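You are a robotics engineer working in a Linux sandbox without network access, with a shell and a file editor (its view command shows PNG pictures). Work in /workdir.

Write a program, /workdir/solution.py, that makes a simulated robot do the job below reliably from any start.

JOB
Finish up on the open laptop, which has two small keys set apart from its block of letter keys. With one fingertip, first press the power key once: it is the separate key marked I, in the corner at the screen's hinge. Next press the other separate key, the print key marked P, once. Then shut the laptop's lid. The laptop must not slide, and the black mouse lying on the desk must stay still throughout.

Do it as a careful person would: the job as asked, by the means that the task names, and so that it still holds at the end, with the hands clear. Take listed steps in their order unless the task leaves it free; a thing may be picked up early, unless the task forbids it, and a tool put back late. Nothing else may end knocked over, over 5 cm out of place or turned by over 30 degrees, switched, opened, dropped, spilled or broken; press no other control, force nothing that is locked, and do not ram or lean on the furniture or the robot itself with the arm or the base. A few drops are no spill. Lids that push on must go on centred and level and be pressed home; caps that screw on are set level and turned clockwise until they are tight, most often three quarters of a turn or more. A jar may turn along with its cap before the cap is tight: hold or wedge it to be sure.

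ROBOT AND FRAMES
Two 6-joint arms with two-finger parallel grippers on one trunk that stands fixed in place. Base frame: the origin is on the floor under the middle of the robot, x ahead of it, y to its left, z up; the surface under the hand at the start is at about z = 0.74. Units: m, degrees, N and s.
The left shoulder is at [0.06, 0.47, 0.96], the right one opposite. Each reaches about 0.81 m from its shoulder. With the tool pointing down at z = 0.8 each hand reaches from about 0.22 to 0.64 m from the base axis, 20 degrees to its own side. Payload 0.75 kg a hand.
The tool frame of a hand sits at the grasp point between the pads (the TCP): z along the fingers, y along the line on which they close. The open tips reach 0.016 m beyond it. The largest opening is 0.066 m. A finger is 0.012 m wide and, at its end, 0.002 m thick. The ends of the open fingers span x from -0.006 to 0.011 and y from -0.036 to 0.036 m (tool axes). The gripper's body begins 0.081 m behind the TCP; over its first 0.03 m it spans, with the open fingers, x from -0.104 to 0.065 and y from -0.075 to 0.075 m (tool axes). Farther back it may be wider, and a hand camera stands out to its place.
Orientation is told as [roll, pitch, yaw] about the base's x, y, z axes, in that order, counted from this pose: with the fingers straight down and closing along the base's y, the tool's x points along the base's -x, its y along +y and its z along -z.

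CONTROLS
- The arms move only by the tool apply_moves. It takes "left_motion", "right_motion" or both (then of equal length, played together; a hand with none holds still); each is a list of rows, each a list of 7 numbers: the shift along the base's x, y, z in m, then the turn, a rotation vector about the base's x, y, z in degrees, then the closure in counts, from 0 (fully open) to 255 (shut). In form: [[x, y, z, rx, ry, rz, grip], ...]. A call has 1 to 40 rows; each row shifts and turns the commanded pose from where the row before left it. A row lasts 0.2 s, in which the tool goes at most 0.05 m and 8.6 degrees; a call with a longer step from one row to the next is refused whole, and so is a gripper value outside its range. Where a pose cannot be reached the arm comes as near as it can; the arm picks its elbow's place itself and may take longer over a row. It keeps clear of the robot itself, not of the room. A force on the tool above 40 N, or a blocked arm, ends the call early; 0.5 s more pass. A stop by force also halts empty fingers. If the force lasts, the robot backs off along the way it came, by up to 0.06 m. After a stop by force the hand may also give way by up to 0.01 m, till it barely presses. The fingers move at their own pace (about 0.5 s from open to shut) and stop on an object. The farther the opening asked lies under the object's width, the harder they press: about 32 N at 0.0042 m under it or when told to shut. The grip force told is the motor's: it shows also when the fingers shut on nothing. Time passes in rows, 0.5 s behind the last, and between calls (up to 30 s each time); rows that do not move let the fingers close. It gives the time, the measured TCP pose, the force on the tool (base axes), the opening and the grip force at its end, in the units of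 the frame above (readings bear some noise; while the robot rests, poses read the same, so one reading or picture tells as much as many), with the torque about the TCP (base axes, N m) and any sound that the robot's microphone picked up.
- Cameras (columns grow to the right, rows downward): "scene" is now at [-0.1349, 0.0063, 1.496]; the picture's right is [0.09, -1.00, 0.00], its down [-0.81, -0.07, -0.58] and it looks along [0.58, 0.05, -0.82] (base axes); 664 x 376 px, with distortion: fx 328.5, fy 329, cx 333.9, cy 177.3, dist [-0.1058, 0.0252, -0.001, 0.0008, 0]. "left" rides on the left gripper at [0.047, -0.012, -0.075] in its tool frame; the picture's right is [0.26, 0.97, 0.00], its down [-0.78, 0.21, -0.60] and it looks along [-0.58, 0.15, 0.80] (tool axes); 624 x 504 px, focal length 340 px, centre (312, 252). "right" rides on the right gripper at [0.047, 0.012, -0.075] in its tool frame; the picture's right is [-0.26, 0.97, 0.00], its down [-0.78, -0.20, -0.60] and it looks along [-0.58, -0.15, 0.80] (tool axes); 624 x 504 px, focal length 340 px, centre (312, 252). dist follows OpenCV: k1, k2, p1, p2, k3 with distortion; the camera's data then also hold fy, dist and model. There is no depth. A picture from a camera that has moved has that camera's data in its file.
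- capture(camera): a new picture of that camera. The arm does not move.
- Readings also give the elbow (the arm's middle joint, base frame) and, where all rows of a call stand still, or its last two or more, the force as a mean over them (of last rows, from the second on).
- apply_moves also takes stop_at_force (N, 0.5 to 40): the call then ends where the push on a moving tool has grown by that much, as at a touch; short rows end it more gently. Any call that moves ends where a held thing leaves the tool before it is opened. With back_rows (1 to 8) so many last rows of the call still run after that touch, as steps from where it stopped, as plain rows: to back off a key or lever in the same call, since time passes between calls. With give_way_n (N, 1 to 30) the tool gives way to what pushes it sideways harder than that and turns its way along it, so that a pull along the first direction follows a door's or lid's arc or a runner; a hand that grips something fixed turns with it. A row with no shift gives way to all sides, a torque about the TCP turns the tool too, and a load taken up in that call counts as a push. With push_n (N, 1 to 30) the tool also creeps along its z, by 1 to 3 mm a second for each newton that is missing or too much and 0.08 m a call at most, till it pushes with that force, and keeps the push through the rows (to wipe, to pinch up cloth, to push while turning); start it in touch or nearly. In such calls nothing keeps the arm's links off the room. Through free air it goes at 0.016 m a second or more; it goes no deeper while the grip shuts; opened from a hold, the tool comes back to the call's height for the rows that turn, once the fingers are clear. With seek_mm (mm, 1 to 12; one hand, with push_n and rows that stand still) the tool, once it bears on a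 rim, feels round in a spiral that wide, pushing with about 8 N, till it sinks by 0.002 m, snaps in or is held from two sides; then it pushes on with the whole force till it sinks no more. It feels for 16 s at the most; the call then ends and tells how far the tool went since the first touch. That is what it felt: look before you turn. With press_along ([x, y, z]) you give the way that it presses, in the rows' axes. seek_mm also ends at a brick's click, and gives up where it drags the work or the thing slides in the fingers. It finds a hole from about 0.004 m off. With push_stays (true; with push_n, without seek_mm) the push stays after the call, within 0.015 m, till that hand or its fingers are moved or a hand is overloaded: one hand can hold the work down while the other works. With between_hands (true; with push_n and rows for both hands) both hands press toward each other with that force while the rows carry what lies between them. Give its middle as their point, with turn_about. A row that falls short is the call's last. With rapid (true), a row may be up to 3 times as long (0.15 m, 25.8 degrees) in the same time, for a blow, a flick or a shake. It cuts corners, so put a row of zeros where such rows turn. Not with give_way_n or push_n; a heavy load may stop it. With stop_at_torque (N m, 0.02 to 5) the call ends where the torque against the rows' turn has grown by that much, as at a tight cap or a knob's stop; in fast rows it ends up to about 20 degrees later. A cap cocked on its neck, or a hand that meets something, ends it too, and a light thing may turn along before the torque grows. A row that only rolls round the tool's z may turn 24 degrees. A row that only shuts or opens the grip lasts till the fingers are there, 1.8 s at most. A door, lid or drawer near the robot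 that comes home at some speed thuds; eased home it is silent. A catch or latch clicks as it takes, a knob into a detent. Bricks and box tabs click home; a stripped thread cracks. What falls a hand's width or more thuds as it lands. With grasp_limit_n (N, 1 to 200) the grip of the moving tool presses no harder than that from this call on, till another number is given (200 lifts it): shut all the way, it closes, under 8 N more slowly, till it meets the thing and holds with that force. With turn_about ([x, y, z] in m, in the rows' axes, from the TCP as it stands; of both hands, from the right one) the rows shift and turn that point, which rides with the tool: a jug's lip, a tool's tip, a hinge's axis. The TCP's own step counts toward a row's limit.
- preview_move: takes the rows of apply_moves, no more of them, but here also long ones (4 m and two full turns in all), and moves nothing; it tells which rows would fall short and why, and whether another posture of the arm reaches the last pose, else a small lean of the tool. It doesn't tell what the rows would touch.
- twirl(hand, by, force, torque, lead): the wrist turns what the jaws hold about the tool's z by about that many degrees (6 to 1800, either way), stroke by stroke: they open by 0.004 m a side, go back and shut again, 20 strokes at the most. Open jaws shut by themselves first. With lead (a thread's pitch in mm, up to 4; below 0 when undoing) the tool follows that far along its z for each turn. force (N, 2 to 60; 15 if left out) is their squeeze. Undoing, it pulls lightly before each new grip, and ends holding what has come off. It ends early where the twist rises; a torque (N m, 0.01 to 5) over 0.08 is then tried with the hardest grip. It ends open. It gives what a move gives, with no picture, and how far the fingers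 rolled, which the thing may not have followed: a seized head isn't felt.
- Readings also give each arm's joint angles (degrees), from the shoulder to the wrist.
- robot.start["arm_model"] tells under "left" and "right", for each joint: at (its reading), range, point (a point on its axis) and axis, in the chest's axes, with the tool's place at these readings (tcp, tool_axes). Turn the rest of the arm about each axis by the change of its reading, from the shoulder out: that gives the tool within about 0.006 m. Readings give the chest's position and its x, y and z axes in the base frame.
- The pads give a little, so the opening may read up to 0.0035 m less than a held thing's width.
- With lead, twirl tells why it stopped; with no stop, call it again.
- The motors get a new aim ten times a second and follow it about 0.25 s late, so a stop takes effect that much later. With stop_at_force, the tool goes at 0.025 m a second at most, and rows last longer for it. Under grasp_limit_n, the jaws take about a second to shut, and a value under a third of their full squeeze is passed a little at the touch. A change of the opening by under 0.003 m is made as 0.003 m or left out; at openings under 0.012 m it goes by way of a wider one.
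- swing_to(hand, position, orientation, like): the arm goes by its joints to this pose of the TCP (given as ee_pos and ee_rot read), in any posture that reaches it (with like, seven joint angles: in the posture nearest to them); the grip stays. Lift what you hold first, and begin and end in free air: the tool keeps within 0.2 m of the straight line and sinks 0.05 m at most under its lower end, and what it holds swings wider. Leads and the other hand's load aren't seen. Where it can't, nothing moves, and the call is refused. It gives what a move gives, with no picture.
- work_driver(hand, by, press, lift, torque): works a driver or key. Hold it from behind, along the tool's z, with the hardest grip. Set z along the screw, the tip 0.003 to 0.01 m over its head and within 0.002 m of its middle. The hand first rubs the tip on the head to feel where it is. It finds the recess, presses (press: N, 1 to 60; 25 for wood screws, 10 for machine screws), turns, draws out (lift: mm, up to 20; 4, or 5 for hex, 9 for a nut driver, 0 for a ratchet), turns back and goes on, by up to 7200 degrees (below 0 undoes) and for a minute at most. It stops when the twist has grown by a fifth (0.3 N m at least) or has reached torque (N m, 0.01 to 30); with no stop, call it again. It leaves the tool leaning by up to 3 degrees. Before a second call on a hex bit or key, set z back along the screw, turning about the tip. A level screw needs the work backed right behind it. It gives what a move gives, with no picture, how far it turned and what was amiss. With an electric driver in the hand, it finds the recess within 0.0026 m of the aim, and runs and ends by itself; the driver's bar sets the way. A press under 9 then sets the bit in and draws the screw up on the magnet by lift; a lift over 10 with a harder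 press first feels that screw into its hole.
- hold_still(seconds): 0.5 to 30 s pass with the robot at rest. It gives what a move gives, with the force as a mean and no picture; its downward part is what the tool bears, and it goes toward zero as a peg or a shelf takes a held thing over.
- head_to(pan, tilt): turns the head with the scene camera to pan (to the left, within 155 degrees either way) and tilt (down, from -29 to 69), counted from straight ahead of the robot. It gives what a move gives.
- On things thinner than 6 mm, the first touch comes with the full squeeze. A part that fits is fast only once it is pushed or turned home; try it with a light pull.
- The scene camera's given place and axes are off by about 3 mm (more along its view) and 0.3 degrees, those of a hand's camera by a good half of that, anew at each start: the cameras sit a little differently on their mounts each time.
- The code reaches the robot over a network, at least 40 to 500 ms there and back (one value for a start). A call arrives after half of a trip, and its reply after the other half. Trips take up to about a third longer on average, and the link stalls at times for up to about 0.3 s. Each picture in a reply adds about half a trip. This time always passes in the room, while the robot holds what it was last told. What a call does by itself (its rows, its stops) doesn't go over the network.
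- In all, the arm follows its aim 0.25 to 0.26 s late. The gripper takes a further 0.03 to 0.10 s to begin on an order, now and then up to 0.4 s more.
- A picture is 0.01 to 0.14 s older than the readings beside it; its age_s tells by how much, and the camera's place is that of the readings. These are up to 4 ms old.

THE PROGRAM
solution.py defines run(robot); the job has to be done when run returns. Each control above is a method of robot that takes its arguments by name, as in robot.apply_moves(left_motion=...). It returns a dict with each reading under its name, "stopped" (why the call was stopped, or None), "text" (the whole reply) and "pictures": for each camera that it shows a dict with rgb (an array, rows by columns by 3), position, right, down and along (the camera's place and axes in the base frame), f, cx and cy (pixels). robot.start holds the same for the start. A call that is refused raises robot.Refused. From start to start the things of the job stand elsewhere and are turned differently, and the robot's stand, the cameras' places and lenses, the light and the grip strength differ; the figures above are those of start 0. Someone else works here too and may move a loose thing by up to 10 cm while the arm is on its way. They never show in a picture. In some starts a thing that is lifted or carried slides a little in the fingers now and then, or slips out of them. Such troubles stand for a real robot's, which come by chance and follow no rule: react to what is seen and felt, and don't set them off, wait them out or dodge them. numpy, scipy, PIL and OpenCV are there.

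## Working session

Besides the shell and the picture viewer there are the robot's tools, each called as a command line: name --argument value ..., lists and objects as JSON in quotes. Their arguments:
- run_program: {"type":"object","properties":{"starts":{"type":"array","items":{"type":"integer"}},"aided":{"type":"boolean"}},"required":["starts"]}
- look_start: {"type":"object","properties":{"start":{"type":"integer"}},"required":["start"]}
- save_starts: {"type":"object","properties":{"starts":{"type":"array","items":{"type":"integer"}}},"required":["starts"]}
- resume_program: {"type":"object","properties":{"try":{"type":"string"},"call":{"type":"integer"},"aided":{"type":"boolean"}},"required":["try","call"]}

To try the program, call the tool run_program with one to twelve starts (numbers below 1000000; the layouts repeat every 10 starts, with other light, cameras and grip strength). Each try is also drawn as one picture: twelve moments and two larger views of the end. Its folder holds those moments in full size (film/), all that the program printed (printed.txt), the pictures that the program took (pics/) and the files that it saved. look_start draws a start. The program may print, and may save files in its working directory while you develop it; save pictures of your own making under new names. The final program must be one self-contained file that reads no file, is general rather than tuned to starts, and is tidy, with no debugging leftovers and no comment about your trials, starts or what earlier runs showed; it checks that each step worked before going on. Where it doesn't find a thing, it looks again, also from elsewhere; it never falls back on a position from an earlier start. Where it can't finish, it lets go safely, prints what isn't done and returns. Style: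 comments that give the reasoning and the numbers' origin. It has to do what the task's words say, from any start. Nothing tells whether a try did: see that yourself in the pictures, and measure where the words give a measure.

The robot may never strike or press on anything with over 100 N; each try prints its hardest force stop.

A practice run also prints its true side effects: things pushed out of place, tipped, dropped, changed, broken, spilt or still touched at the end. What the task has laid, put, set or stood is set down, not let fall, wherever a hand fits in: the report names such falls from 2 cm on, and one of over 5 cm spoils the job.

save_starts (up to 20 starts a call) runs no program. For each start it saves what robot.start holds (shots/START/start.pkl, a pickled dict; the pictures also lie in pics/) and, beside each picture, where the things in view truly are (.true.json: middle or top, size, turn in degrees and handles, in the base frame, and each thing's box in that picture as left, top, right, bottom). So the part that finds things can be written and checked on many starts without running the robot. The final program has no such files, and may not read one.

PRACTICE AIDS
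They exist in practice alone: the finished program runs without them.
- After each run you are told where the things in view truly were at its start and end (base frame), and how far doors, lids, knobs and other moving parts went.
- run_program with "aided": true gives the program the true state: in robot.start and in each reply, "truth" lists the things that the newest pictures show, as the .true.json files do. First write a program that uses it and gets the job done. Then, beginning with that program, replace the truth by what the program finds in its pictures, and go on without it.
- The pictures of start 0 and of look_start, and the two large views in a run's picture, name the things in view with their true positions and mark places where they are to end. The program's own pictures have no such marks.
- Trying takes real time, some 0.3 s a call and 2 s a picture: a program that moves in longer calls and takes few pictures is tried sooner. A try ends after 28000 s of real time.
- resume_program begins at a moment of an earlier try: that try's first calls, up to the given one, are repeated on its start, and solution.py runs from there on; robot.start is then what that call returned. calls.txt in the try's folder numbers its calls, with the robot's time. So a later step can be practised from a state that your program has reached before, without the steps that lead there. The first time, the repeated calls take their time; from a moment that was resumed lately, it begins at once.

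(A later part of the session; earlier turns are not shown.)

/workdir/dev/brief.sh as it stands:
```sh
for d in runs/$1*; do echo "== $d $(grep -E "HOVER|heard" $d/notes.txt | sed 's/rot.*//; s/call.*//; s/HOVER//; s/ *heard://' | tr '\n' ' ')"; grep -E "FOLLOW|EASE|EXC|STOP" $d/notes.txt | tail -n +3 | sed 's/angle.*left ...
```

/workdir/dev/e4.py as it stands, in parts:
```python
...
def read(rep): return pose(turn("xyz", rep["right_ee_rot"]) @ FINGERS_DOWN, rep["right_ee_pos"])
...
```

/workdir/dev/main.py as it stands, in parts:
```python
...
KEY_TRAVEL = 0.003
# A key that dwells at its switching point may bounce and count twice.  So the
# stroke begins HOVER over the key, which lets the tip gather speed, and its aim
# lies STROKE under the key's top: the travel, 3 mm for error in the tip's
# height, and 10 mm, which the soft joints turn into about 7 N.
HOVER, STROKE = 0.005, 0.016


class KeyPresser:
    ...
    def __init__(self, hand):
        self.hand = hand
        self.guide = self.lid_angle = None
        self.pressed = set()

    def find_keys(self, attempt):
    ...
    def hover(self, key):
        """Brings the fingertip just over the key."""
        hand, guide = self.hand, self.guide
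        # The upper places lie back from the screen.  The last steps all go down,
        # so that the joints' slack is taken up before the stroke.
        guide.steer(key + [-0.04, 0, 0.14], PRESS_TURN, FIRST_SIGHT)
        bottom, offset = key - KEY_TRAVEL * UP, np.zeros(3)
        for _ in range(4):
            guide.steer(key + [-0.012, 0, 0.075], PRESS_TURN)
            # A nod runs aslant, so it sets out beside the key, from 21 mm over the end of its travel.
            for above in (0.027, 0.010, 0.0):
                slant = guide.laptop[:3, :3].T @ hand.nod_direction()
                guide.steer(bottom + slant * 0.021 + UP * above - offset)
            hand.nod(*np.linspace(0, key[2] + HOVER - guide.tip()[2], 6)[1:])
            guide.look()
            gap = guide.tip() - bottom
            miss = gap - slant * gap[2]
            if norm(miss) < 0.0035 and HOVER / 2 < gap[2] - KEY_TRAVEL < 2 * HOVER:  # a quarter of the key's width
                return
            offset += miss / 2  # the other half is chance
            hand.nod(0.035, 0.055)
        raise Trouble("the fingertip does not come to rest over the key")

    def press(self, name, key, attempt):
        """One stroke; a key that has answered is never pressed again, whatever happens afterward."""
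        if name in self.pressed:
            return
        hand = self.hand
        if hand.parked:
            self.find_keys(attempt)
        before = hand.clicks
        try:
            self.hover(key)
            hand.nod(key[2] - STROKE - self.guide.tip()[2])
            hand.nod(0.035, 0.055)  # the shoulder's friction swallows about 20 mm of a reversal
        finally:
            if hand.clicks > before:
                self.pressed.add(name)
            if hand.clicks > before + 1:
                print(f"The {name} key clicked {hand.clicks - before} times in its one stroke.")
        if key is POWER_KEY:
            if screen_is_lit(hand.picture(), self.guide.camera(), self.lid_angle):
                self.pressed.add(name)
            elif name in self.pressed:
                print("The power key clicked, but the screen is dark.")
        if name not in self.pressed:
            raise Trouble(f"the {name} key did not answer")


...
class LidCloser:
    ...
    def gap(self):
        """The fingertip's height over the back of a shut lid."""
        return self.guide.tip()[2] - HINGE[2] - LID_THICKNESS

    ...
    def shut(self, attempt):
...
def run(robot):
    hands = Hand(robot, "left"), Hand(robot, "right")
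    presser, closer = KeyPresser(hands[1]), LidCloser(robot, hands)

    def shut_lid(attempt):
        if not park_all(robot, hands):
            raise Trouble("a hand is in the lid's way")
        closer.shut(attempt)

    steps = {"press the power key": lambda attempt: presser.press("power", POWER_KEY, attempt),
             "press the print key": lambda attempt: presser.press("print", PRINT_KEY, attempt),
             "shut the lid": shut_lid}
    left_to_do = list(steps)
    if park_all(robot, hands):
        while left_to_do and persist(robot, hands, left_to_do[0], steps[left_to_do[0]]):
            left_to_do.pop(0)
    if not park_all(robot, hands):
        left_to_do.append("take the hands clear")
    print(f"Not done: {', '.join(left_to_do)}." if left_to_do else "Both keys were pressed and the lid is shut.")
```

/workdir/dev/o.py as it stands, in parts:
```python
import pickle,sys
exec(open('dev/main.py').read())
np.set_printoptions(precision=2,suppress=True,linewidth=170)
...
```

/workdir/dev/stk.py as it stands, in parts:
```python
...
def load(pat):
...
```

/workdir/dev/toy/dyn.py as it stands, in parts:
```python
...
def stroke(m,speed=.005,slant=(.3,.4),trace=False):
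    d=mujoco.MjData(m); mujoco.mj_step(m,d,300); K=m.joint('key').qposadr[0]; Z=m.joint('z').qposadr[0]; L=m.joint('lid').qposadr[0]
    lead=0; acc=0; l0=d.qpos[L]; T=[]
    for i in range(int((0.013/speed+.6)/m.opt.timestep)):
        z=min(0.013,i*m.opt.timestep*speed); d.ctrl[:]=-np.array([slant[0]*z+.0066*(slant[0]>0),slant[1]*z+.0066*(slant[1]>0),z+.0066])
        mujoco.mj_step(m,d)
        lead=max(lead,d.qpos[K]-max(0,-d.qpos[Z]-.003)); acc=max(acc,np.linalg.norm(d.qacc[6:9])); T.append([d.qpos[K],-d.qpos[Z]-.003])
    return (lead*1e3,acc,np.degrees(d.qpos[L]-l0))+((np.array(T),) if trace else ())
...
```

run_program --starts '[14,24,17,27,29,31,35,37]' --aided true

```text
start 14: the program crashed; ended at 2126 s after 1723 calls; force stops 26, the hardest at 40 N; side effects: none; picture: runs/045_start14/film.png
truly, at the start (base frame, m): laptop power key middle [0.522, -0.07, 0.759], slid to -0.0 (shut 0.0, open 0.003); laptop print key middle [0.46, -0.07, 0.759], slid to -0.0 (shut 0.0, open 0.003); laptop lid middle [0.574, 0.08, 0.88], turned to 100.2 degrees (shut 0.0, open 105.0); mouse middle [0.501, -0.194, 0.76], turned 63.0 degrees; laptop middle [0.43, 0.08, 0.751], turned -90.0 degrees; desk mat middle [0.43, 0.0, 0.741], turned -90.0 degrees; laptop cord middle [0.563, 0.225, 0.745]
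truly, at the end (base frame, m): laptop power key middle [0.585, -0.023, 0.759], slid to -0.0 (shut 0.0, open 0.003); laptop print key middle [0.526, -0.044, 0.759], slid to -0.0 (shut 0.0, open 0.003); laptop lid middle [0.592, 0.139, 0.878], turned to 105.0 degrees (shut 0.0, open 105.0); mouse middle [0.586, -0.167, 0.76], turned 79.0 degrees; desk mat middle [0.467, 0.006, 0.742], turned -73.0 degrees; laptop middle [0.448, 0.088, 0.751], turned -71.0 degrees; bank card middle [0.74, -0.12, 0.74], turned 8.0 degrees; laptop cord middle [0.546, 0.217, 0.745]; card reader middle [0.779, -0.235, 0.767], turned -91.0 degrees; brush water cup middle [0.565, -0.365, 0.781], turned 0.0 degrees; card reader cord middle [0.834, -0.336, 0.786]
truly, parts that move: laptop power key slides from 0 (shut) to 3 (open) mm: -0 at the start, -0 to 3 on the way, -0 at the end; laptop print key slides from 0 (shut) to 3 (open) mm: -0 at the start, -0 to -0 on the way, -0 at the end; laptop lid turns from 0 (shut) to 105 (open) degrees: 100.2 at the start, 100.2 to 105 on the way, 105 at the end
Traceback (most recent call last):
  File "solution.py", line 799, in run
    try: _run(spy)
         ~~~~^^^^^
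  File "solution.py", line 745, in run
    hand.park()
    ~~~~~~~~~^^
  File "solution.py", line 404, in park
    self.move(raised, self.park_pose(yaw / 2), self.park_pose(), roughly=True)
    ~~~~~~~~~^^^^^^^^^^^^^^^^^^^^^^^^^^^^^^^^^^^^^^^^^^^^^^^^^^^^^^^^^^^^^^^^^
  File "solution.py", line 364, in move
    raise Trouble(f"the {self.side} arm fell short ({reply['stopped'] or 'out of reach'})")
<run_path>.Trouble: the right arm fell short (stopped in row 2 (right hand): the force on the tool passed its limit at 40 N (the readings are from after the stop); the commanded pose is now the measured one)

start 24: the program ran to its end; ended at 1903 s after 1827 calls; force stops 19, the hardest at 40 N; side effects: none; picture: runs/045_start24/film.png
truly, at the start (base frame, m): laptop power key middle [0.522, -0.07, 0.759], slid to -0.0 (shut 0.0, open 0.003); laptop print key middle [0.46, -0.07, 0.759], slid to -0.0 (shut 0.0, open 0.003); laptop lid middle [0.574, 0.08, 0.88], turned to 100.2 degrees (shut 0.0, open 105.0); mouse middle [0.501, -0.194, 0.76], turned 63.0 degrees; laptop middle [0.43, 0.08, 0.751], turned -90.0 degrees; desk mat middle [0.43, 0.0, 0.741], turned -90.0 degrees
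truly, at the end (base frame, m): laptop lid middle [0.593, 0.14, 0.878], turned to 104.9 degrees (shut 0.0, open 105.0); mouse middle [0.593, -0.16, 0.76], turned 79.0 degrees
truly, parts that move: laptop power key slides from 0 (shut) to 3 (open) mm: -0 at the start, -0 to 3 on the way, -0 at the end; laptop print key slides from 0 (shut) to 3 (open) mm: -0 at the start, -0 to -0 on the way, -0 at the end; laptop lid turns from 0 (shut) to 105 (open) degrees: 100.2 at the start, 100.2 to 105 on the way, 104.9 at the end

start 17: the program ran to its end; ended at 2170 s after 1648 calls; force stops 1, the hardest at 40 N; side effects: none; picture: runs/045_start17/film.png
truly, at the start (base frame, m): laptop power key middle [0.472, -0.07, 0.759], slid to -0.0 (shut 0.0, open 0.003); laptop print key middle [0.41, -0.07, 0.759], slid to -0.0 (shut 0.0, open 0.003); laptop lid middle [0.524, 0.08, 0.88], turned to 100.1 degrees (shut 0.0, open 105.0); mouse middle [0.327, -0.163, 0.76], turned 81.0 degrees; laptop middle [0.38, 0.08, 0.751], turned -90.0 degrees; desk mat middle [0.38, 0.0, 0.741], turned -90.0 degrees; laptop cord middle [0.513, 0.225, 0.745]
truly, at the end (base frame, m): laptop power key middle [0.549, -0.008, 0.759], slid to -0.0 (shut 0.0, open 0.003); laptop print key middle [0.492, -0.032, 0.759], slid to -0.0 (shut 0.0, open 0.003); laptop lid middle [0.547, 0.154, 0.877], turned to 105.0 degrees (shut 0.0, open 105.0); mouse middle [0.413, -0.173, 0.76], turned 96.0 degrees; newspaper middle [0.56, 0.52, 0.896], its own corners [[0.436, 0.712, 0.896], [0.429, 0.332, 0.896], [0.684, 0.328, 0.897], [0.691, 0.708, 0.897]], 100% lying open; brush water cup middle [0.515, -0.365, 0.781], turned 0.0 degrees
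truly, parts that move: laptop power key slides from 0 (shut) to 3 (open) mm: -0 at the start, -0 to 3 on the way, -0 at the end; laptop print key slides from 0 (shut) to 3 (open) mm: -0 at the start, -0 to -0 on the way, -0 at the end; laptop lid turns from 0 (shut) to 105 (open) degrees: 100.1 at the start, 100.1 to 105 on the way, 105 at the end

start 27: the program ran to its end; ended at 1770 s after 1700 calls; force stops 1, the hardest at 40 N; side effects: none; picture: runs/045_start27/film.png
truly, at the start (base frame, m): laptop power key middle [0.472, -0.07, 0.759], slid to -0.0 (shut 0.0, open 0.003); laptop print key middle [0.41, -0.07, 0.759], slid to -0.0 (shut 0.0, open 0.003); laptop lid middle [0.524, 0.08, 0.88], turned to 100.1 degrees (shut 0.0, open 105.0); mouse middle [0.327, -0.163, 0.76], turned 81.0 degrees; laptop middle [0.38, 0.08, 0.751], turned -90.0 degrees; desk mat middle [0.38, 0.0, 0.741], turned -90.0 degrees; laptop cord middle [0.513, 0.225, 0.745]
truly, at the end (base frame, m): laptop print key middle [0.485, -0.034, 0.759], slid to -0.0 (shut 0.0, open 0.003); laptop lid middle [0.537, 0.152, 0.878], turned to 104.4 degrees (shut 0.0, open 105.0); mouse middle [0.417, -0.167, 0.76], turned 100.0 degrees; newspaper middle [0.56, 0.52, 0.896], its own corners [[0.436, 0.712, 0.896], [0.429, 0.332, 0.896], [0.684, 0.328, 0.897], [0.691, 0.708, 0.897]], 100% lying open; brush water cup middle [0.515, -0.365, 0.781], turned 0.0 degrees
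truly, parts that move: laptop power key slides from 0 (shut) to 3 (open) mm: -0 at the start, -0 to 3 on the way, -0 at the end; laptop print key slides from 0 (shut) to 3 (open) mm: -0 at the start, -0 to -0 on the way, -0 at the end; laptop lid turns from 0 (shut) to 105 (open) degrees: 100.1 at the start, 100.1 to 105 on the way, 104.4 at the end

start 29: the program ran to its end; ended at 1486 s after 1276 calls; force stops 0; side effects: none; picture: runs/045_start29/film.png
truly, at the start (base frame, m): laptop power key middle [0.472, -0.07, 0.759], slid to -0.0 (shut 0.0, open 0.003); laptop print key middle [0.41, -0.07, 0.759], slid to -0.0 (shut 0.0, open 0.003); laptop lid middle [0.524, 0.08, 0.88], turned to 100.2 degrees (shut 0.0, open 105.0); mouse middle [0.482, -0.222, 0.76], turned -8.0 degrees; laptop middle [0.38, 0.08, 0.751], turned -90.0 degrees; desk mat middle [0.38, 0.0, 0.741], turned -90.0 degrees; laptop cord middle [0.513, 0.225, 0.745]
truly, at the end (base frame, m): laptop print key middle [0.47, -0.046, 0.759], slid to -0.0 (shut 0.0, open 0.003); laptop lid middle [0.535, 0.137, 0.878], turned to 104.4 degrees (shut 0.0, open 105.0); mouse middle [0.568, -0.187, 0.76], turned 7.0 degrees; brush water cup middle [0.515, -0.365, 0.781], turned 0.0 degrees; newspaper middle [0.56, 0.52, 0.896], its own corners [[0.436, 0.712, 0.896], [0.429, 0.332, 0.896], [0.684, 0.328, 0.897], [0.691, 0.708, 0.897]], 100% lying open
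truly, parts that move: laptop power key slides from 0 (shut) to 3 (open) mm: -0 at the start, -0 to 3 on the way, -0 at the end; laptop print key slides from 0 (shut) to 3 (open) mm: -0 at the start, -0 to -0 on the way, -0 at the end; laptop lid turns from 0 (shut) to 105 (open) degrees: 100.2 at the start, 100.2 to 105 on the way, 104.4 at the end; card reader nine key slides from 0 (shut) to 3 (open) mm: -0 at the start, -0 to -0 on the way, -0 at the end

start 31: the program ran to its end; ended at 1122 s after 1078 calls; force stops 0; side effects: none; picture: runs/045_start31/film.png
truly, at the start (base frame, m): laptop power key middle [0.472, -0.07, 0.759], slid to -0.0 (shut 0.0, open 0.003); laptop print key middle [0.41, -0.07, 0.759], slid to -0.0 (shut 0.0, open 0.003); laptop lid middle [0.524, 0.08, 0.88], turned to 100.2 degrees (shut 0.0, open 105.0); mouse middle [0.467, -0.17, 0.76], turned 19.0 degrees; laptop middle [0.38, 0.08, 0.751], turned -90.0 degrees; desk mat middle [0.38, 0.0, 0.741], turned -90.0 degrees
truly, at the end (base frame, m): laptop print key middle [0.465, -0.047, 0.759], slid to -0.0 (shut 0.0, open 0.003); laptop lid middle [0.533, 0.134, 0.878], turned to 103.9 degrees (shut 0.0, open 105.0); mouse middle [0.536, -0.139, 0.76], turned 33.0 degrees; brush water cup middle [0.515, -0.365, 0.781], turned 0.0 degrees; newspaper middle [0.56, 0.52, 0.896], its own corners [[0.436, 0.712, 0.896], [0.429, 0.332, 0.896], [0.684, 0.328, 0.897], [0.691, 0.708, 0.897]], 100% lying open
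truly, parts that move: laptop power key slides from 0 (shut) to 3 (open) mm: -0 at the start, -0 to 3 on the way, -0 at the end; laptop print key slides from 0 (shut) to 3 (open) mm: -0 at the start, -0 to -0 on the way, -0 at the end; laptop lid turns from 0 (shut) to 105 (open) degrees: 100.2 at the start, 100.2 to 105 on the way, 103.9 at the end

start 35: the program ran to its end; ended at 1197 s after 1060 calls; force stops 1, the hardest at 40 N; side effects: none; picture: runs/045_start35/film.png
truly, at the start (base frame, m): laptop power key middle [0.472, -0.07, 0.759], slid to -0.0 (shut 0.0, open 0.003); laptop print key middle [0.41, -0.07, 0.759], slid to -0.0 (shut 0.0, open 0.003); laptop lid middle [0.524, 0.08, 0.88], turned to 100.1 degrees (shut 0.0, open 105.0); mouse middle [0.334, -0.213, 0.76], turned 178.0 degrees; laptop middle [0.38, 0.08, 0.751], turned -90.0 degrees; desk mat middle [0.38, 0.0, 0.741], turned -90.0 degrees
truly, at the end (base frame, m): laptop print key middle [0.467, -0.043, 0.759], slid to -0.0 (shut 0.0, open 0.003); laptop lid middle [0.538, 0.137, 0.878], turned to 104.4 degrees (shut 0.0, open 105.0); mouse middle [0.427, -0.209, 0.76], turned -167.0 degrees; brush water cup middle [0.515, -0.365, 0.781], turned 0.0 degrees; newspaper middle [0.56, 0.52, 0.896], its own corners [[0.436, 0.712, 0.896], [0.429, 0.332, 0.896], [0.684, 0.328, 0.897], [0.691, 0.708, 0.897]], 100% lying open
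truly, parts that move: laptop power key slides from 0 (shut) to 3 (open) mm: -0 at the start, -0 to 3 on the way, -0 at the end; laptop print key slides from 0 (shut) to 3 (open) mm: -0 at the start, -0 to -0 on the way, -0 at the end; laptop lid turns from 0 (shut) to 105 (open) degrees: 100.1 at the start, 100.1 to 105 on the way, 104.4 at the end; card reader cancel key slides from 0 (shut) to 3 (open) mm: -0 at the start, -0 to -0 on the way, -0 at the end; card reader zero key slides from 0 (shut) to 3 (open) mm: -0 at the start, -0 to -0 on the way, -0 at the end; card reader enter key slides from 0 (shut) to 3 (open) mm: -0 at the start, -0 to -0 on the way, -0 at the end; card reader eight key slides from 0 (shut) to 3 (open) mm: -0 at the start, -0 to -0 on the way, -0 at the end; card reader nine key slides from 0 (shut) to 3 (open) mm: -0 at the start, -0 to -0 on the way, -0 at the end

start 37: the program ran to its end; ended at 1888 s after 1676 calls; force stops 2, the hardest at 40 N; side effects: none; picture: runs/045_start37/film.png
truly, at the start (base frame, m): laptop power key middle [0.472, -0.07, 0.759], slid to -0.0 (shut 0.0, open 0.003); laptop print key middle [0.41, -0.07, 0.759], slid to -0.0 (shut 0.0, open 0.003); laptop lid middle [0.524, 0.08, 0.88], turned to 100.1 degrees (shut 0.0, open 105.0); mouse middle [0.327, -0.163, 0.76], turned 81.0 degrees; laptop middle [0.38, 0.08, 0.751], turned -90.0 degrees; desk mat middle [0.38, 0.0, 0.741], turned -90.0 degrees; laptop cord middle [0.513, 0.225, 0.745]
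truly, at the end (base frame, m): laptop print key middle [0.498, -0.025, 0.759], slid to -0.0 (shut 0.0, open 0.003); laptop lid middle [0.551, 0.161, 0.878], turned to 104.1 degrees (shut 0.0, open 105.0); mouse middle [0.406, -0.178, 0.76], turned 97.0 degrees; newspaper middle [0.56, 0.52, 0.896], its own corners [[0.436, 0.712, 0.896], [0.429, 0.332, 0.896], [0.684, 0.328, 0.897], [0.691, 0.708, 0.897]], 100% lying open; brush water cup middle [0.515, -0.365, 0.781], turned 0.0 degrees
truly, parts that move: laptop power key slides from 0 (shut) to 3 (open) mm: -0 at the start, -0 to 3 on the way, -0 at the end; laptop print key slides from 0 (shut) to 3 (open) mm: -0 at the start, -0 to -0 on the way, -0 at the end; laptop lid turns from 0 (shut) to 105 (open) degrees: 100.1 at the start, 100.1 to 105 on the way, 104.1 at the end; card reader three key slides from 0 (shut) to 3 (open) mm: -0 at the start, -0 to -0 on the way, -0 at the end
```

```bash
cd /workdir; cat > dev/a45.py <<'E'
import sys; sys.path.insert(0,'dev')
from stk import *
D=load('045')
X=[l.split() for f in sorted(glob.glob('runs/045*')) for l in open(f+'/notes.txt') if l.startswith('STK')]
for d,r in zip(D,X): d['H'],d['E']=float(r[17]),float(r[18])
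def r2(name,E):
    if E: print(f'{str(name):14s}',len(E),*[f"{k} {100*np.mean([d['kind']==k for d in E]):.1f}%" for k in('2F','X','none','mute')],'stops',sum(d['stop']>0 for d in E),'pre',sum(d['pre']>0 for d in E),'p0',np.mean([d['p0'] for d in E],0),'p1',np.mean([d['p1'] for d in E],0))
for s in sorted({d['start'] for d in D}): r2(s,[d for d in D if d['start']==s])
for v in sorted({d['v'] for d in D}): r2(v,[d for d in D if d['v']==v])
for a in range(0,170,34): r2(('k',a),[d for d in D if a<=d['k']<a+34])
G=[d for d in D if d['kind']!='none' and not d['pre']]
for name,fn,ed in (('z',lambda d:d['p0'][2],[-5,4,6,8,10,12,30]),('E',lambda d:d['E'],[13,15,17,19]),('x',lambda d:d['p1'][0],[-20,-4,-2.5,-1,0.5,2,20]),('y',lambda d:d['p1'][1],[-20,-4,-2.5,-1,0.5,2,20])):
    for a,b in zip(ed,ed[1:]): r2((name,a,b),[d for d in (D if name in 'xy' else G) if a<=fn(d)<b])
E
python dev/a45.py; grep -h "RES" runs/045*/notes.txt | cut -c1-70 | sed 's/trouble [a-z]* //' | sort | uniq -c
```

```text
14             127 2F 6.3% X 6.3% none 7.1% mute 0.0% stops 18 pre 0 p0 [-1.1 -0.7  7.4] p1 [-2.5 -1.9 -5.4]
17             157 2F 7.0% X 4.5% none 0.6% mute 1.3% stops 2 pre 0 p0 [-0.8 -0.7  8.2] p1 [-2.3 -2.1 -5.4]
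24             146 2F 6.8% X 2.7% none 8.2% mute 1.4% stops 16 pre 1 p0 [-1.8 -0.8  7.4] p1 [-3.2 -2.  -5.3]
27             157 2F 5.1% X 3.8% none 4.5% mute 0.6% stops 3 pre 0 p0 [-1.  -0.7  8.1] p1 [-2.4 -2.  -5.3]
29             112 2F 3.6% X 3.6% none 1.8% mute 0.0% stops 2 pre 0 p0 [-0.7 -0.5  7.7] p1 [-2.1 -1.8 -5.2]
31             81 2F 3.7% X 0.0% none 2.5% mute 0.0% stops 5 pre 0 p0 [-0.8 -0.5  8. ] p1 [-2.1 -1.7 -5.4]
35             83 2F 1.2% X 0.0% none 1.2% mute 6.0% stops 3 pre 0 p0 [-0.3 -0.6  8.2] p1 [-1.7 -2.  -5. ]
37             165 2F 3.6% X 6.1% none 1.8% mute 0.0% stops 7 pre 0 p0 [-1.2 -0.6  7.9] p1 [-2.2 -1.7 -5.3]
one            336 2F 4.8% X 1.8% none 3.6% mute 0.6% stops 15 pre 0 p0 [-0.  -0.1  8. ] p1 [-3.  -2.2 -5.3]
two            351 2F 5.7% X 3.1% none 2.6% mute 1.4% stops 19 pre 1 p0 [-0.4 -0.1  8. ] p1 [-3.1 -2.3 -5.5]
vert           341 2F 4.4% X 6.5% none 4.7% mute 0.9% stops 22 pre 0 p0 [-2.7 -1.8  7.6] p1 [-0.9 -1.1 -5.1]
('k', 0)       272 2F 1.8% X 1.8% none 2.9% mute 1.1% stops 1 pre 0 p0 [-0.7 -0.6  8.2] p1 [-1.7 -2.2 -5.4]
('k', 34)      263 2F 6.1% X 2.7% none 3.0% mute 1.1% stops 5 pre 0 p0 [-1.3 -0.6  7.9] p1 [-2.6 -1.8 -5.4]
('k', 68)      223 2F 4.9% X 2.7% none 5.4% mute 0.9% stops 16 pre 0 p0 [-0.9 -0.7  7.8] p1 [-2.4 -1.8 -5.2]
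('k', 102)     164 2F 6.1% X 4.3% none 4.3% mute 0.0% stops 16 pre 0 p0 [-1.1 -0.9  7.4] p1 [-2.7 -1.9 -5.2]
('k', 136)     106 2F 8.5% X 13.2% none 1.9% mute 1.9% stops 18 pre 1 p0 [-1.5 -0.7  8. ] p1 [-2.9 -1.6 -5.1]
('z', -5, 4)   70 2F 2.9% X 11.4% none 0.0% mute 1.4% stops 7 pre 0 p0 [-2.4 -1.4  3.1] p1 [-2.9 -1.9 -5.3]
('z', 4, 6)    163 2F 3.1% X 3.7% none 0.0% mute 0.6% stops 5 pre 0 p0 [-1.7 -1.   5.2] p1 [-2.6 -2.  -5.4]
('z', 6, 8)    301 2F 5.0% X 4.3% none 0.0% mute 0.7% stops 8 pre 0 p0 [-1.2 -0.7  7. ] p1 [-2.2 -1.7 -5.4]
('z', 8, 10)   244 2F 4.9% X 2.5% none 0.0% mute 0.8% stops 6 pre 0 p0 [-0.9 -0.4  9. ] p1 [-2.2 -1.7 -5.4]
('z', 10, 12)  164 2F 7.9% X 2.4% none 0.0% mute 2.4% stops 10 pre 0 p0 [-0.2 -0.2 10.8] p1 [-2.5 -1.9 -5.4]
('z', 12, 30)  48 2F 8.3% X 2.1% none 0.0% mute 0.0% stops 4 pre 0 p0 [ 0.9  0.2 13. ] p1 [-2.  -2.2 -5.5]
('E', 13, 15)  298 2F 5.4% X 6.0% none 0.0% mute 0.7% stops 14 pre 0 p0 [-1.  -0.6  7.8] p1 [-2.5 -1.8 -5.3]
('E', 15, 17)  365 2F 4.9% X 3.0% none 0.0% mute 0.5% stops 13 pre 0 p0 [-1.1 -0.6  7.8] p1 [-2.4 -1.8 -5.4]
('E', 17, 19)  326 2F 5.2% X 2.8% none 0.0% mute 1.8% stops 13 pre 0 p0 [-1.  -0.6  8. ] p1 [-2.2 -1.8 -5.5]
('x', -20, -4) 299 2F 5.4% X 1.7% none 4.0% mute 1.7% stops 20 pre 0 p0 [-3.  -0.3  8. ] p1 [-5.5 -2.1 -5.4]
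('x', -4, -2.5) 183 2F 2.2% X 4.4% none 4.4% mute 1.1% stops 13 pre 0 p0 [-1.7 -0.9  7.4] p1 [-3.3 -2.3 -5.3]
('x', -2.5, -1) 220 2F 4.1% X 5.0% none 0.9% mute 0.9% stops 12 pre 1 p0 [-0.5 -0.5  7.4] p1 [-1.8 -1.7 -5.4]
('x', -1, 0.5) 171 2F 8.8% X 4.7% none 4.1% mute 0.0% stops 7 pre 0 p0 [ 0.4 -0.7  8.2] p1 [-0.3 -1.7 -5.2]
('x', 0.5, 2)  112 2F 4.5% X 6.2% none 5.4% mute 0.9% stops 2 pre 0 p0 [ 1.2 -1.   8.3] p1 [ 1.2 -1.7 -5.2]
('x', 2, 20)   43 2F 4.7% X 0.0% none 4.7% mute 0.0% stops 2 pre 0 p0 [ 0.8 -1.8  8.3] p1 [ 3.  -1.1 -5.4]
('y', -20, -4) 206 2F 3.4% X 5.3% none 11.2% mute 2.4% stops 9 pre 0 p0 [-0.8 -3.1  7.8] p1 [-2.7 -5.1 -5.4]
('y', -4, -2.5) 213 2F 5.6% X 2.8% none 0.9% mute 0.9% stops 11 pre 0 p0 [-0.8 -1.8  7.9] p1 [-2.5 -3.2 -5.4]
('y', -2.5, -1) 227 2F 4.4% X 2.6% none 2.2% mute 0.9% stops 13 pre 0 p0 [-1.  -0.5  8.1] p1 [-2.4 -1.7 -5.2]
('y', -1, 0.5) 225 2F 4.0% X 5.3% none 1.8% mute 0.4% stops 17 pre 1 p0 [-1.1  0.7  7.5] p1 [-2.1 -0.3 -5.3]
('y', 0.5, 2)  120 2F 6.7% X 3.3% none 0.8% mute 0.0% stops 2 pre 0 p0 [-1.5  1.6  8. ] p1 [-2.2  1.1 -5.3]
('y', 2, 20)   37 2F 13.5% X 0.0% none 5.4% mute 0.0% stops 4 pre 0 p0 [-2.1  2.8  8.4] p1 [-1.9  2.8 -4.9]
     56 RES stop
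      1 RES the keys are not where they were last seen
     83 RES the right arm fell short (out of reach)
      4 RES the right arm fell short (stopped in row 1 (right hand
      1 RES the right arm fell short (stopped in row 2 (right han
      5 RES the right arm fell short (stopped in row 2 (right hand
      1 RES the right arm fell short (stopped in row 3 (right hand
      1 RES the right arm fell short (stopped in row 5 (right hand
```

```bash
cd /workdir; python - <<'E'
import sys; sys.path.insert(0,'dev')
from stk import *
def r2(name,E):
    if E: print(f'{str(name):22s}',len(E),*[f"{k} {sum(d['kind']==k for d in E)}" for k in('2F','X','none','mute')],'stops',sum(d['stop']>0 for d in E),'p0',np.mean([d['p0'] for d in E],0),'p1',np.mean([d['p1'] for d in E],0))
D=load('044')
for a in range(0,56,8): r2(('044 k',a),[d for d in D if a<=d['k']<a+8])
for v in sorted({d['v'] for d in D}): r2(('044 k<24',v),[d for d in D if d['k']<24 and d['v']==v])
D=load('045')
for a in range(0,85,17): r2(('045 k',a),[d for d in D if a<=d['k']<a+17])
for v in sorted({d['v'] for d in D}): r2(('045 k<68',v),[d for d in D if d['k']<68 and d['v']==v])
for d in D:
    if d['k']<51 and d['kind']!='good': print(d['start'],d['k'],d['v'],d['kind'],d['c'],d['stop'],d['p0'],d['p1'],round(d['dl'],1))
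import par2
for pat in ('035','036','037'):
    D=par2.load(f'runs/{pat}*')
    for s in sorted({d['start'] for d in D}):
        for i,d in enumerate([d for d in D if d['start']==s]): d['i']=i
    D=[d for d in D if d['v'] not in('g0','g5slow','old')]
    print(pat,[(a,sum(d['kind']=='bad' and d['flip'] for d in D if a<=d['i']<a+24),sum(d['kind']=='bad' and not d['flip'] for d in D if a<=d['i']<a+24),sum(a<=d['i']<a+24 for d in D)) for a in range(0,132,24)])
E
```

```text
('044 k', 0)           96 2F 6 X 5 none 0 mute 0 stops 0 p0 [3.3 2.5 8. ] p1 [ 0.9 -0.4 -5.6]
('044 k', 8)           94 2F 4 X 1 none 0 mute 0 stops 1 p0 [3.7 2.7 8.1] p1 [ 1.3 -0.2 -5.5]
('044 k', 16)          93 2F 5 X 2 none 0 mute 0 stops 1 p0 [3.4 2.5 7.6] p1 [ 1.1 -0.2 -5.4]
('044 k', 24)          95 2F 5 X 2 none 0 mute 0 stops 2 p0 [3.5 2.5 7.7] p1 [ 1.2 -0.2 -5.4]
('044 k', 32)          92 2F 6 X 4 none 0 mute 0 stops 1 p0 [3.5 2.4 7.8] p1 [ 1.1 -0.2 -5.3]
('044 k', 40)          92 2F 6 X 4 none 0 mute 0 stops 1 p0 [3.6 2.5 7.8] p1 [ 1.2 -0.2 -5.5]
('044 k', 48)          92 2F 1 X 1 none 0 mute 0 stops 1 p0 [3.7 2.4 8. ] p1 [ 1.2 -0.3 -5.3]
('044 k<24', 'h55e16L') 70 2F 0 X 2 none 0 mute 0 stops 1 p0 [3.4 2.4 7. ] p1 [ 1.2 -0.2 -5.5]
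('044 k<24', 'h55e16N') 71 2F 3 X 3 none 0 mute 0 stops 0 p0 [3.3 2.3 6.9] p1 [ 1.1 -0.4 -5.6]
('044 k<24', 'h75e16L') 72 2F 5 X 2 none 0 mute 0 stops 1 p0 [3.5 2.8 8.7] p1 [ 0.9 -0.2 -5.4]
('044 k<24', 'h75e20L') 70 2F 7 X 1 none 0 mute 0 stops 0 p0 [3.6 2.7 9. ] p1 [ 1.3 -0.2 -5.5]
('045 k', 0)           136 2F 3 X 3 none 5 mute 2 stops 0 p0 [-0.7 -0.5  8.1] p1 [-1.6 -2.2 -5.4]
('045 k', 17)          136 2F 2 X 2 none 3 mute 1 stops 1 p0 [-0.6 -0.6  8.2] p1 [-1.9 -2.2 -5.4]
('045 k', 34)          134 2F 9 X 4 none 5 mute 3 stops 2 p0 [-1.1 -0.4  8.2] p1 [-2.4 -1.7 -5.4]
('045 k', 51)          129 2F 7 X 3 none 3 mute 0 stops 3 p0 [-1.5 -0.8  7.4] p1 [-2.8 -1.9 -5.3]
('045 k', 68)          121 2F 4 X 5 none 8 mute 2 stops 10 p0 [-0.8 -0.8  7.8] p1 [-2.2 -1.9 -5.1]
('045 k<68', 'one')    172 2F 5 X 3 none 6 mute 1 stops 1 p0 [0.1 0.1 8. ] p1 [-2.8 -2.5 -5.4]
('045 k<68', 'two')    188 2F 11 X 5 none 6 mute 2 stops 2 p0 [-0.4  0.1  8.1] p1 [-3.  -2.5 -5.5]
('045 k<68', 'vert')   175 2F 5 X 4 none 4 mute 3 stops 3 p0 [-2.6 -1.9  7.8] p1 [-0.6 -0.9 -5.3]
14 0 vert 2F 2 0 [ 0.1 -2.4  7.7] [ 2.5 -0.7 -6.1] 0.7
14 4 vert X 1 0 [-4.5 -2.1  8.9] [-1.6 -0.6 -6.8] 0.2
14 10 one none 0 0 [-3.4 -4.   5.6] [-4.8 -7.1 -5.7] 0.0
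14 12 one X 1 0 [ 1.1 -2.6  6.9] [-1.6 -6.7 -6.1] 0.0
14 14 two none 0 0 [-0.6 -2.  11.7] [-3.3 -6.3 -5.7] 0.0
14 15 two none 0 0 [ 1.2 -4.   4.8] [ 0.2 -6.3 -5.4] 0.0
14 28 two 2F 2 0 [-1.9 -0.2 11.1] [-4.7 -2.6 -5.8] 0.0
14 30 one none 0 0 [ 3.4 -2.1 12.2] [ 1.8 -7.2 -6.3] 0.0
14 34 vert 2F 2 0 [-2.8  1.  13.2] [-0.8  2.8 -5.9] 0.0
14 46 two X 1 0 [-1.9 -2.9  5.1] [-3.9 -4.5 -5.7] 0.0
14 47 vert 2F 2 0 [-1.   0.4  6.7] [ 0.7  1.1 -4.7] 0.3
14 48 one none 0 0 [-0.5 -3.8  9.5] [-5.4 -7.3 -6.3] 0.1
17 10 one X 1 0 [ 4.  -1.5 13.2] [ 1.6 -7.2 -5.2] 0.0
17 44 one 2F 2 0 [3.4 0.1 8.9] [ 0.8 -3.4 -5.3] 0.1
17 45 two X 2 0 [-0.7 -0.8  9.7] [-3.5 -3.2 -4.4] 0.0
17 47 two 2F 2 0 [ 3.9  1.8 12. ] [-0.  -1.1 -5.2] 0.0
17 50 two 2F 2 0 [ 3.8 -0.5 10. ] [ 0.5 -2.9 -5.8] 0.1
24 4 vert none 0 0 [-4.8 -5.7  7.6] [-3.7 -5.2 -6.8] 0.0
24 15 one mute 0 0 [-1.8 -1.9  6.9] [-2.2 -5.3 -6.4] -0.1
24 16 vert none 0 0 [-2.6 -4.   4.7] [-0.7 -3.3 -5.9] 0.0
24 24 two X 2 0 [-4.1  2.9  6.6] [-7.6  0.3 -6.1] 0.0
24 28 one none 0 0 [-2.7 -4.8  9.2] [-5.8 -7.4 -5.1] 0.0
24 29 two 2F 2 0 [ 2.3  0.7 10.3] [-0.8 -1.5 -5.2] 0.0
24 41 two none 0 0 [-0.9 -3.6  7.3] [-1.6 -7.7 -5.7] 0.0
24 44 two none 0 0 [ 1.2 -4.   9.4] [-0.6 -6.8 -6.5] 0.0
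24 47 one 2F 2 0 [-2.6  3.  11.4] [-6.3  1.  -5.9] 0.1
27 19 vert X 2 0 [-0.7 -1.3  6.7] [ 0.6 -0.4 -5.7] -0.1
27 36 two 2F 2 0 [3.7 4.4 9.9] [-0.2  0.5 -6.1] 0.0
27 42 one none 0 0 [ 2.5 -3.   9.9] [ 0.9 -7.3 -5.4] 0.0
27 44 two none 0 0 [-1.5 -3.5  7.9] [-3.2 -6.6 -5.7] 0.0
29 5 vert 2F 2 0 [-4.9 -4.   6. ] [-1.9 -2.6 -5. ] 1.0
29 38 one 2F 2 0 [0.3 2.1 9.3] [-2.7 -0.4 -5. ] 0.0
29 47 two X 1 0 [ 0.1 -2.8  6.3] [-2.4 -4.6 -5. ] 0.0
31 12 one 2F 2 0 [ 3.8  2.4 12.3] [ 0.3 -0.9 -5.7] 0.0
31 36 two 2F 2 0 [ 3.1  3.9 10.3] [-0.6  1.2 -5.4] 0.0
35 6 vert mute 0 0 [-5.3 -3.6 10.1] [-3.9 -3.1 -4.6] -0.1
35 30 two mute 0 1 [-2.4 -3.1 10. ] [-5.1 -5.9 -5. ] -0.1
35 43 vert mute 0 0 [-5.6 -1.9 10.8] [-3.5 -1.5 -4.9] 0.0
35 44 vert mute 0 1 [-3.6 -3.9  9.9] [-5.2 -5.9 -4.8] 0.0
35 48 two mute 0 0 [-4.2 -1.5  9.7] [-7.1 -3.6 -5.3] -0.2
37 29 two none 0 0 [ 1.7 -4.2  3.8] [ 2.9 -6.8 -5.9] 0.0
37 45 vert X 1 0 [-5.6 -1.3  8.5] [-4.2 -0.9 -3.7] 0.0
035 [(0, 5, 5, 192), (24, 4, 5, 192), (48, 2, 5, 192), (72, 1, 5, 188), (96, 2, 2, 92), (120, 0, 0, 0)]
036 [(0, 3, 4, 138), (24, 5, 0, 138), (48, 8, 0, 139), (72, 3, 2, 135), (96, 0, 0, 1), (120, 0, 0, 0)]
037 [(0, 9, 4, 264), (24, 15, 4, 264), (48, 28, 6, 264), (72, 22, 4, 259), (96, 33, 8, 240), (120, 6, 2, 94)]
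```

```bash
cd /workdir; cp dev/main.py dev/main_v4.py; python - <<'E'
s=open('dev/main.py').read()
def rep(a,b):
    global s
    assert s.count(a)==1,a
    s=s.replace(a,b)
rep('''# A key that dwells at its switching point may bounce and count twice.  So the
# stroke begins HOVER over the key, which lets the tip gather speed, and its aim
# lies STROKE under the key's top: the travel, 3 mm for error in the tip's
# height, and 10 mm, which the soft joints turn into about 7 N.
HOVER, STROKE = 0.005, 0.016
''','''# A key that dwells at its switching point may bounce and count twice.  So the
# stroke begins HOVER over the key: 3 mm for error in the tip's height, and the
# rest to gather speed.  Its aim lies STROKE under the key's top: the travel,
# the same 3 mm, and 11 mm, which the soft joints turn into about 8 N.
HOVER, STROKE = 0.0075, 0.017
''')
rep('''            if norm(miss) < 0.0035 and HOVER / 2 < gap[2] - KEY_TRAVEL < 2 * HOVER:  # a quarter of the key's width
                return
''','''            # Within a quarter of the key's width, with a run-up that is neither too short nor a blow.
            if norm(miss) < 0.0035 and HOVER / 1.5 < gap[2] - KEY_TRAVEL < HOVER * 1.5:
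                return
''')
rep('''        self.pressed = set()
''','''        self.pressed, self.doubts = set(), []
''')
rep('''                print(f"The {name} key clicked {hand.clicks - before} times in its one stroke.")
''','''                self.doubts.append(f"the {name} key clicked {hand.clicks - before} times in its one stroke")
''')
rep('''                print("The power key clicked, but the screen is dark.")
''','''                self.doubts.append("the screen is dark although the power key clicked")
''')
rep('''    print(f"Not done: {', '.join(left_to_do)}." if left_to_do else "Both keys were pressed and the lid is shut.")
''','''    if left_to_do:
        print(f"Not done: {', '.join(left_to_do)}.")
    if presser.doubts:
        print(f"Not as asked, and not to be undone by more presses: {'; '.join(presser.doubts)}.")
    if not left_to_do and not presser.doubts:
        print("Each key was pressed once and the lid is shut.")
''')
open('dev/main.py','w').write(s)
E
sed 's/hand = self.hand = min(self.hands, key=.*/hand = self.hand = self.hands[1]/' dev/main.py | cat - dev/wrap.py > solution.py; grep -n "self.hands\[1\]" solution.py
```

```text
597:        hand = self.hand = self.hands[1]
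```

run_program --starts '[22,26]' --aided true

```text
start 22: the program ran to its end; ended at 103 s after 69 calls; force stops 0; side effects: none; picture: runs/046_start22/film.png
truly, at the start (base frame, m): laptop power key middle [0.472, -0.12, 0.759], slid to -0.0 (shut 0.0, open 0.003); laptop print key middle [0.41, -0.12, 0.759], slid to -0.0 (shut 0.0, open 0.003); laptop lid middle [0.524, 0.03, 0.88], turned to 100.2 degrees (shut 0.0, open 105.0); mouse middle [0.464, -0.258, 0.76], turned -166.0 degrees; laptop middle [0.38, 0.03, 0.751], turned -90.0 degrees; desk mat middle [0.38, -0.05, 0.741], turned -90.0 degrees; pattern sheet middle [0.46, -0.065, 0.74], its own corners [[0.562, -0.143, 0.74], [0.568, 0.005, 0.74], [0.358, 0.013, 0.74], [0.352, -0.135, 0.74]], 100% lying open; laptop cord middle [0.513, 0.175, 0.745]
truly, at the end (base frame, m): laptop power key middle [0.47, -0.122, 0.759], slid to -0.0 (shut 0.0, open 0.003); laptop print key middle [0.408, -0.122, 0.759], slid to -0.0 (shut 0.0, open 0.003); laptop lid middle [0.379, 0.028, 0.767], turned to -0.0 degrees (shut 0.0, open 105.0); mouse middle [0.464, -0.262, 0.76], turned -166.0 degrees; newspaper middle [0.56, 0.47, 0.896], its own corners [[0.436, 0.662, 0.896], [0.429, 0.282, 0.896], [0.684, 0.278, 0.897], [0.691, 0.658, 0.897]], 100% lying open; scanner lid middle [0.574, 0.474, 0.89], turned to -0.0 degrees (shut 0.0, open 70.0); sheet of paper middle [0.57, 0.505, 0.897], its own corners [[0.484, 0.665, 0.897], [0.448, 0.37, 0.897], [0.656, 0.345, 0.896], [0.692, 0.64, 0.896]], 100% lying open; printer output tray middle [0.42, 0.505, 0.761], slid to 0.075 (shut 0.0, open 0.085)
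truly, parts that move: laptop power key slides from 0 (shut) to 3 (open) mm: -0 at the start, -0 to 3 on the way, -0 at the end; laptop print key slides from 0 (shut) to 3 (open) mm: -0 at the start, -0 to 3 on the way, -0 at the end; laptop lid turns from 0 (shut) to 105 (open) degrees: 100.2 at the start, -0 to 101.5 on the way, -0 at the end; scanner lid turns from 0 (shut) to 70 (open) degrees: -0 at the start, -0 to -0 on the way, -0 at the end; printer output tray slides from 0 (shut) to 85 (open) mm: 75 at the start, 75 to 75 on the way, 75 at the end
Each key was pressed once and the lid is shut.

start 26: the program ran to its end; ended at 98 s after 69 calls; force stops 0; side effects: none; picture: runs/046_start26/film.png
truly, at the start (base frame, m): laptop power key middle [0.472, -0.12, 0.759], slid to -0.0 (shut 0.0, open 0.003); laptop print key middle [0.41, -0.12, 0.759], slid to -0.0 (shut 0.0, open 0.003); laptop lid middle [0.524, 0.03, 0.88], turned to 100.1 degrees (shut 0.0, open 105.0); mouse middle [0.351, -0.281, 0.76], turned 107.0 degrees; desk mat middle [0.38, -0.05, 0.741], turned -90.0 degrees; pattern sheet middle [0.46, -0.065, 0.74], its own corners [[0.562, -0.143, 0.74], [0.568, 0.005, 0.74], [0.358, 0.013, 0.74], [0.352, -0.135, 0.74]], 100% lying open; laptop middle [0.38, 0.03, 0.751], turned -90.0 degrees
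truly, at the end (base frame, m): laptop print key middle [0.41, -0.12, 0.759], slid to -0.0 (shut 0.0, open 0.003); laptop lid middle [0.38, 0.03, 0.767], turned to -0.0 degrees (shut 0.0, open 105.0); mouse middle [0.355, -0.282, 0.76], turned 107.0 degrees; newspaper middle [0.56, 0.47, 0.896], its own corners [[0.436, 0.662, 0.896], [0.429, 0.282, 0.896], [0.684, 0.278, 0.897], [0.691, 0.658, 0.897]], 100% lying open; scanner lid middle [0.574, 0.474, 0.89], turned to -0.0 degrees (shut 0.0, open 70.0); sheet of paper middle [0.57, 0.505, 0.897], its own corners [[0.484, 0.665, 0.897], [0.448, 0.37, 0.897], [0.656, 0.345, 0.896], [0.692, 0.64, 0.896]], 100% lying open; printer output tray middle [0.42, 0.505, 0.761], slid to 0.075 (shut 0.0, open 0.085); brush water cup middle [0.515, -0.415, 0.781], turned 0.0 degrees
truly, parts that move: laptop power key slides from 0 (shut) to 3 (open) mm: -0 at the start, -0 to 3 on the way, -0 at the end; laptop print key slides from 0 (shut) to 3 (open) mm: -0 at the start, -0 to 3 on the way, -0 at the end; laptop lid turns from 0 (shut) to 105 (open) degrees: 100.1 at the start, -0 to 101 on the way, -0 at the end; scanner lid turns from 0 (shut) to 70 (open) degrees: -0 at the start, -0 to -0 on the way, -0 at the end; printer output tray slides from 0 (shut) to 85 (open) mm: 75 at the start, 75 to 75 on the way, 75 at the end
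Each key was pressed once and the lid is shut.
```

```bash
cd /workdir; bash dev/brief.sh 046 | cut -c1-200; cp dev/main.py solution.py; python -m pyflakes solution.py 2>&1 | head; grep -nE "truth|open\(|pickle|runs/|start ?[0-9]" solution.py; cat dev/mouse.py
```

```text
== runs/046_start22  [4.1 2.  7.9]   click   [3.9 2.8 8.1]   click  
FOLLOW  r 219.89 ang 112.85 y -101.66 h 195.14 [-15.3, -12.6, -2.5] lid 101.5
FOLLOW  r 188.36 ang 13.85 y -97.17 h 37.60 [1.6, 2.3, 6.5] lid 12.9
EASE_HOME  r 183.79 ang 0.75 y -96.20 h -5.10 [0.4, 1.8, 11.2] lid -0.0
== runs/046_start26  [4.4 3.6 8.6]   click   [3.7 4.1 6.6]   click  
FOLLOW  r 215.07 ang 112.70 y -105.02 h 190.92 [-19.1, -15.8, -3.4] lid 101.0
FOLLOW  r 189.12 ang 12.37 y -97.50 h 33.01 [2.4, 3.9, 7.5] lid 11.3
EASE_HOME  r 184.86 ang 0.87 y -96.98 h -4.69 [-1.4, -2.4, 11.8] lid -0.0
046_start22 13r[100.9]:1,0,0 20s[101.5]:0,-1,0 23s[-0.0]:0,-4,0
046_start26 13r[100.9]:0,0,-1 20s[101.0]:1,0,0 23s[-0.0]:4,-1,0
python3.13: No module named pyflakes
import pickle,sys
for r in sys.argv[1:]:
    out=[];last=None;first=None
    for i,(cam,rep) in enumerate(pickle.load(open(r+'/log.pkl','rb'))):
        T={t['name']:t for t in rep.get('truth',[])}
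        m=T.get('mouse')
        if m:
            v=(m['centre'][0],m['centre'][1],m['yaw'])
            first=first or v
            if v!=last: out.append(f"{i}{cam[0]}[{T.get('laptop lid',{}).get('now')}]:{(v[0]-first[0])*1e3:.0f},{(v[1]-first[1])*1e3:.0f},{v[2]-first[2]:.0f}")
            last=v
    print(r[5:],' '.join(out[1:][-14:]))
```

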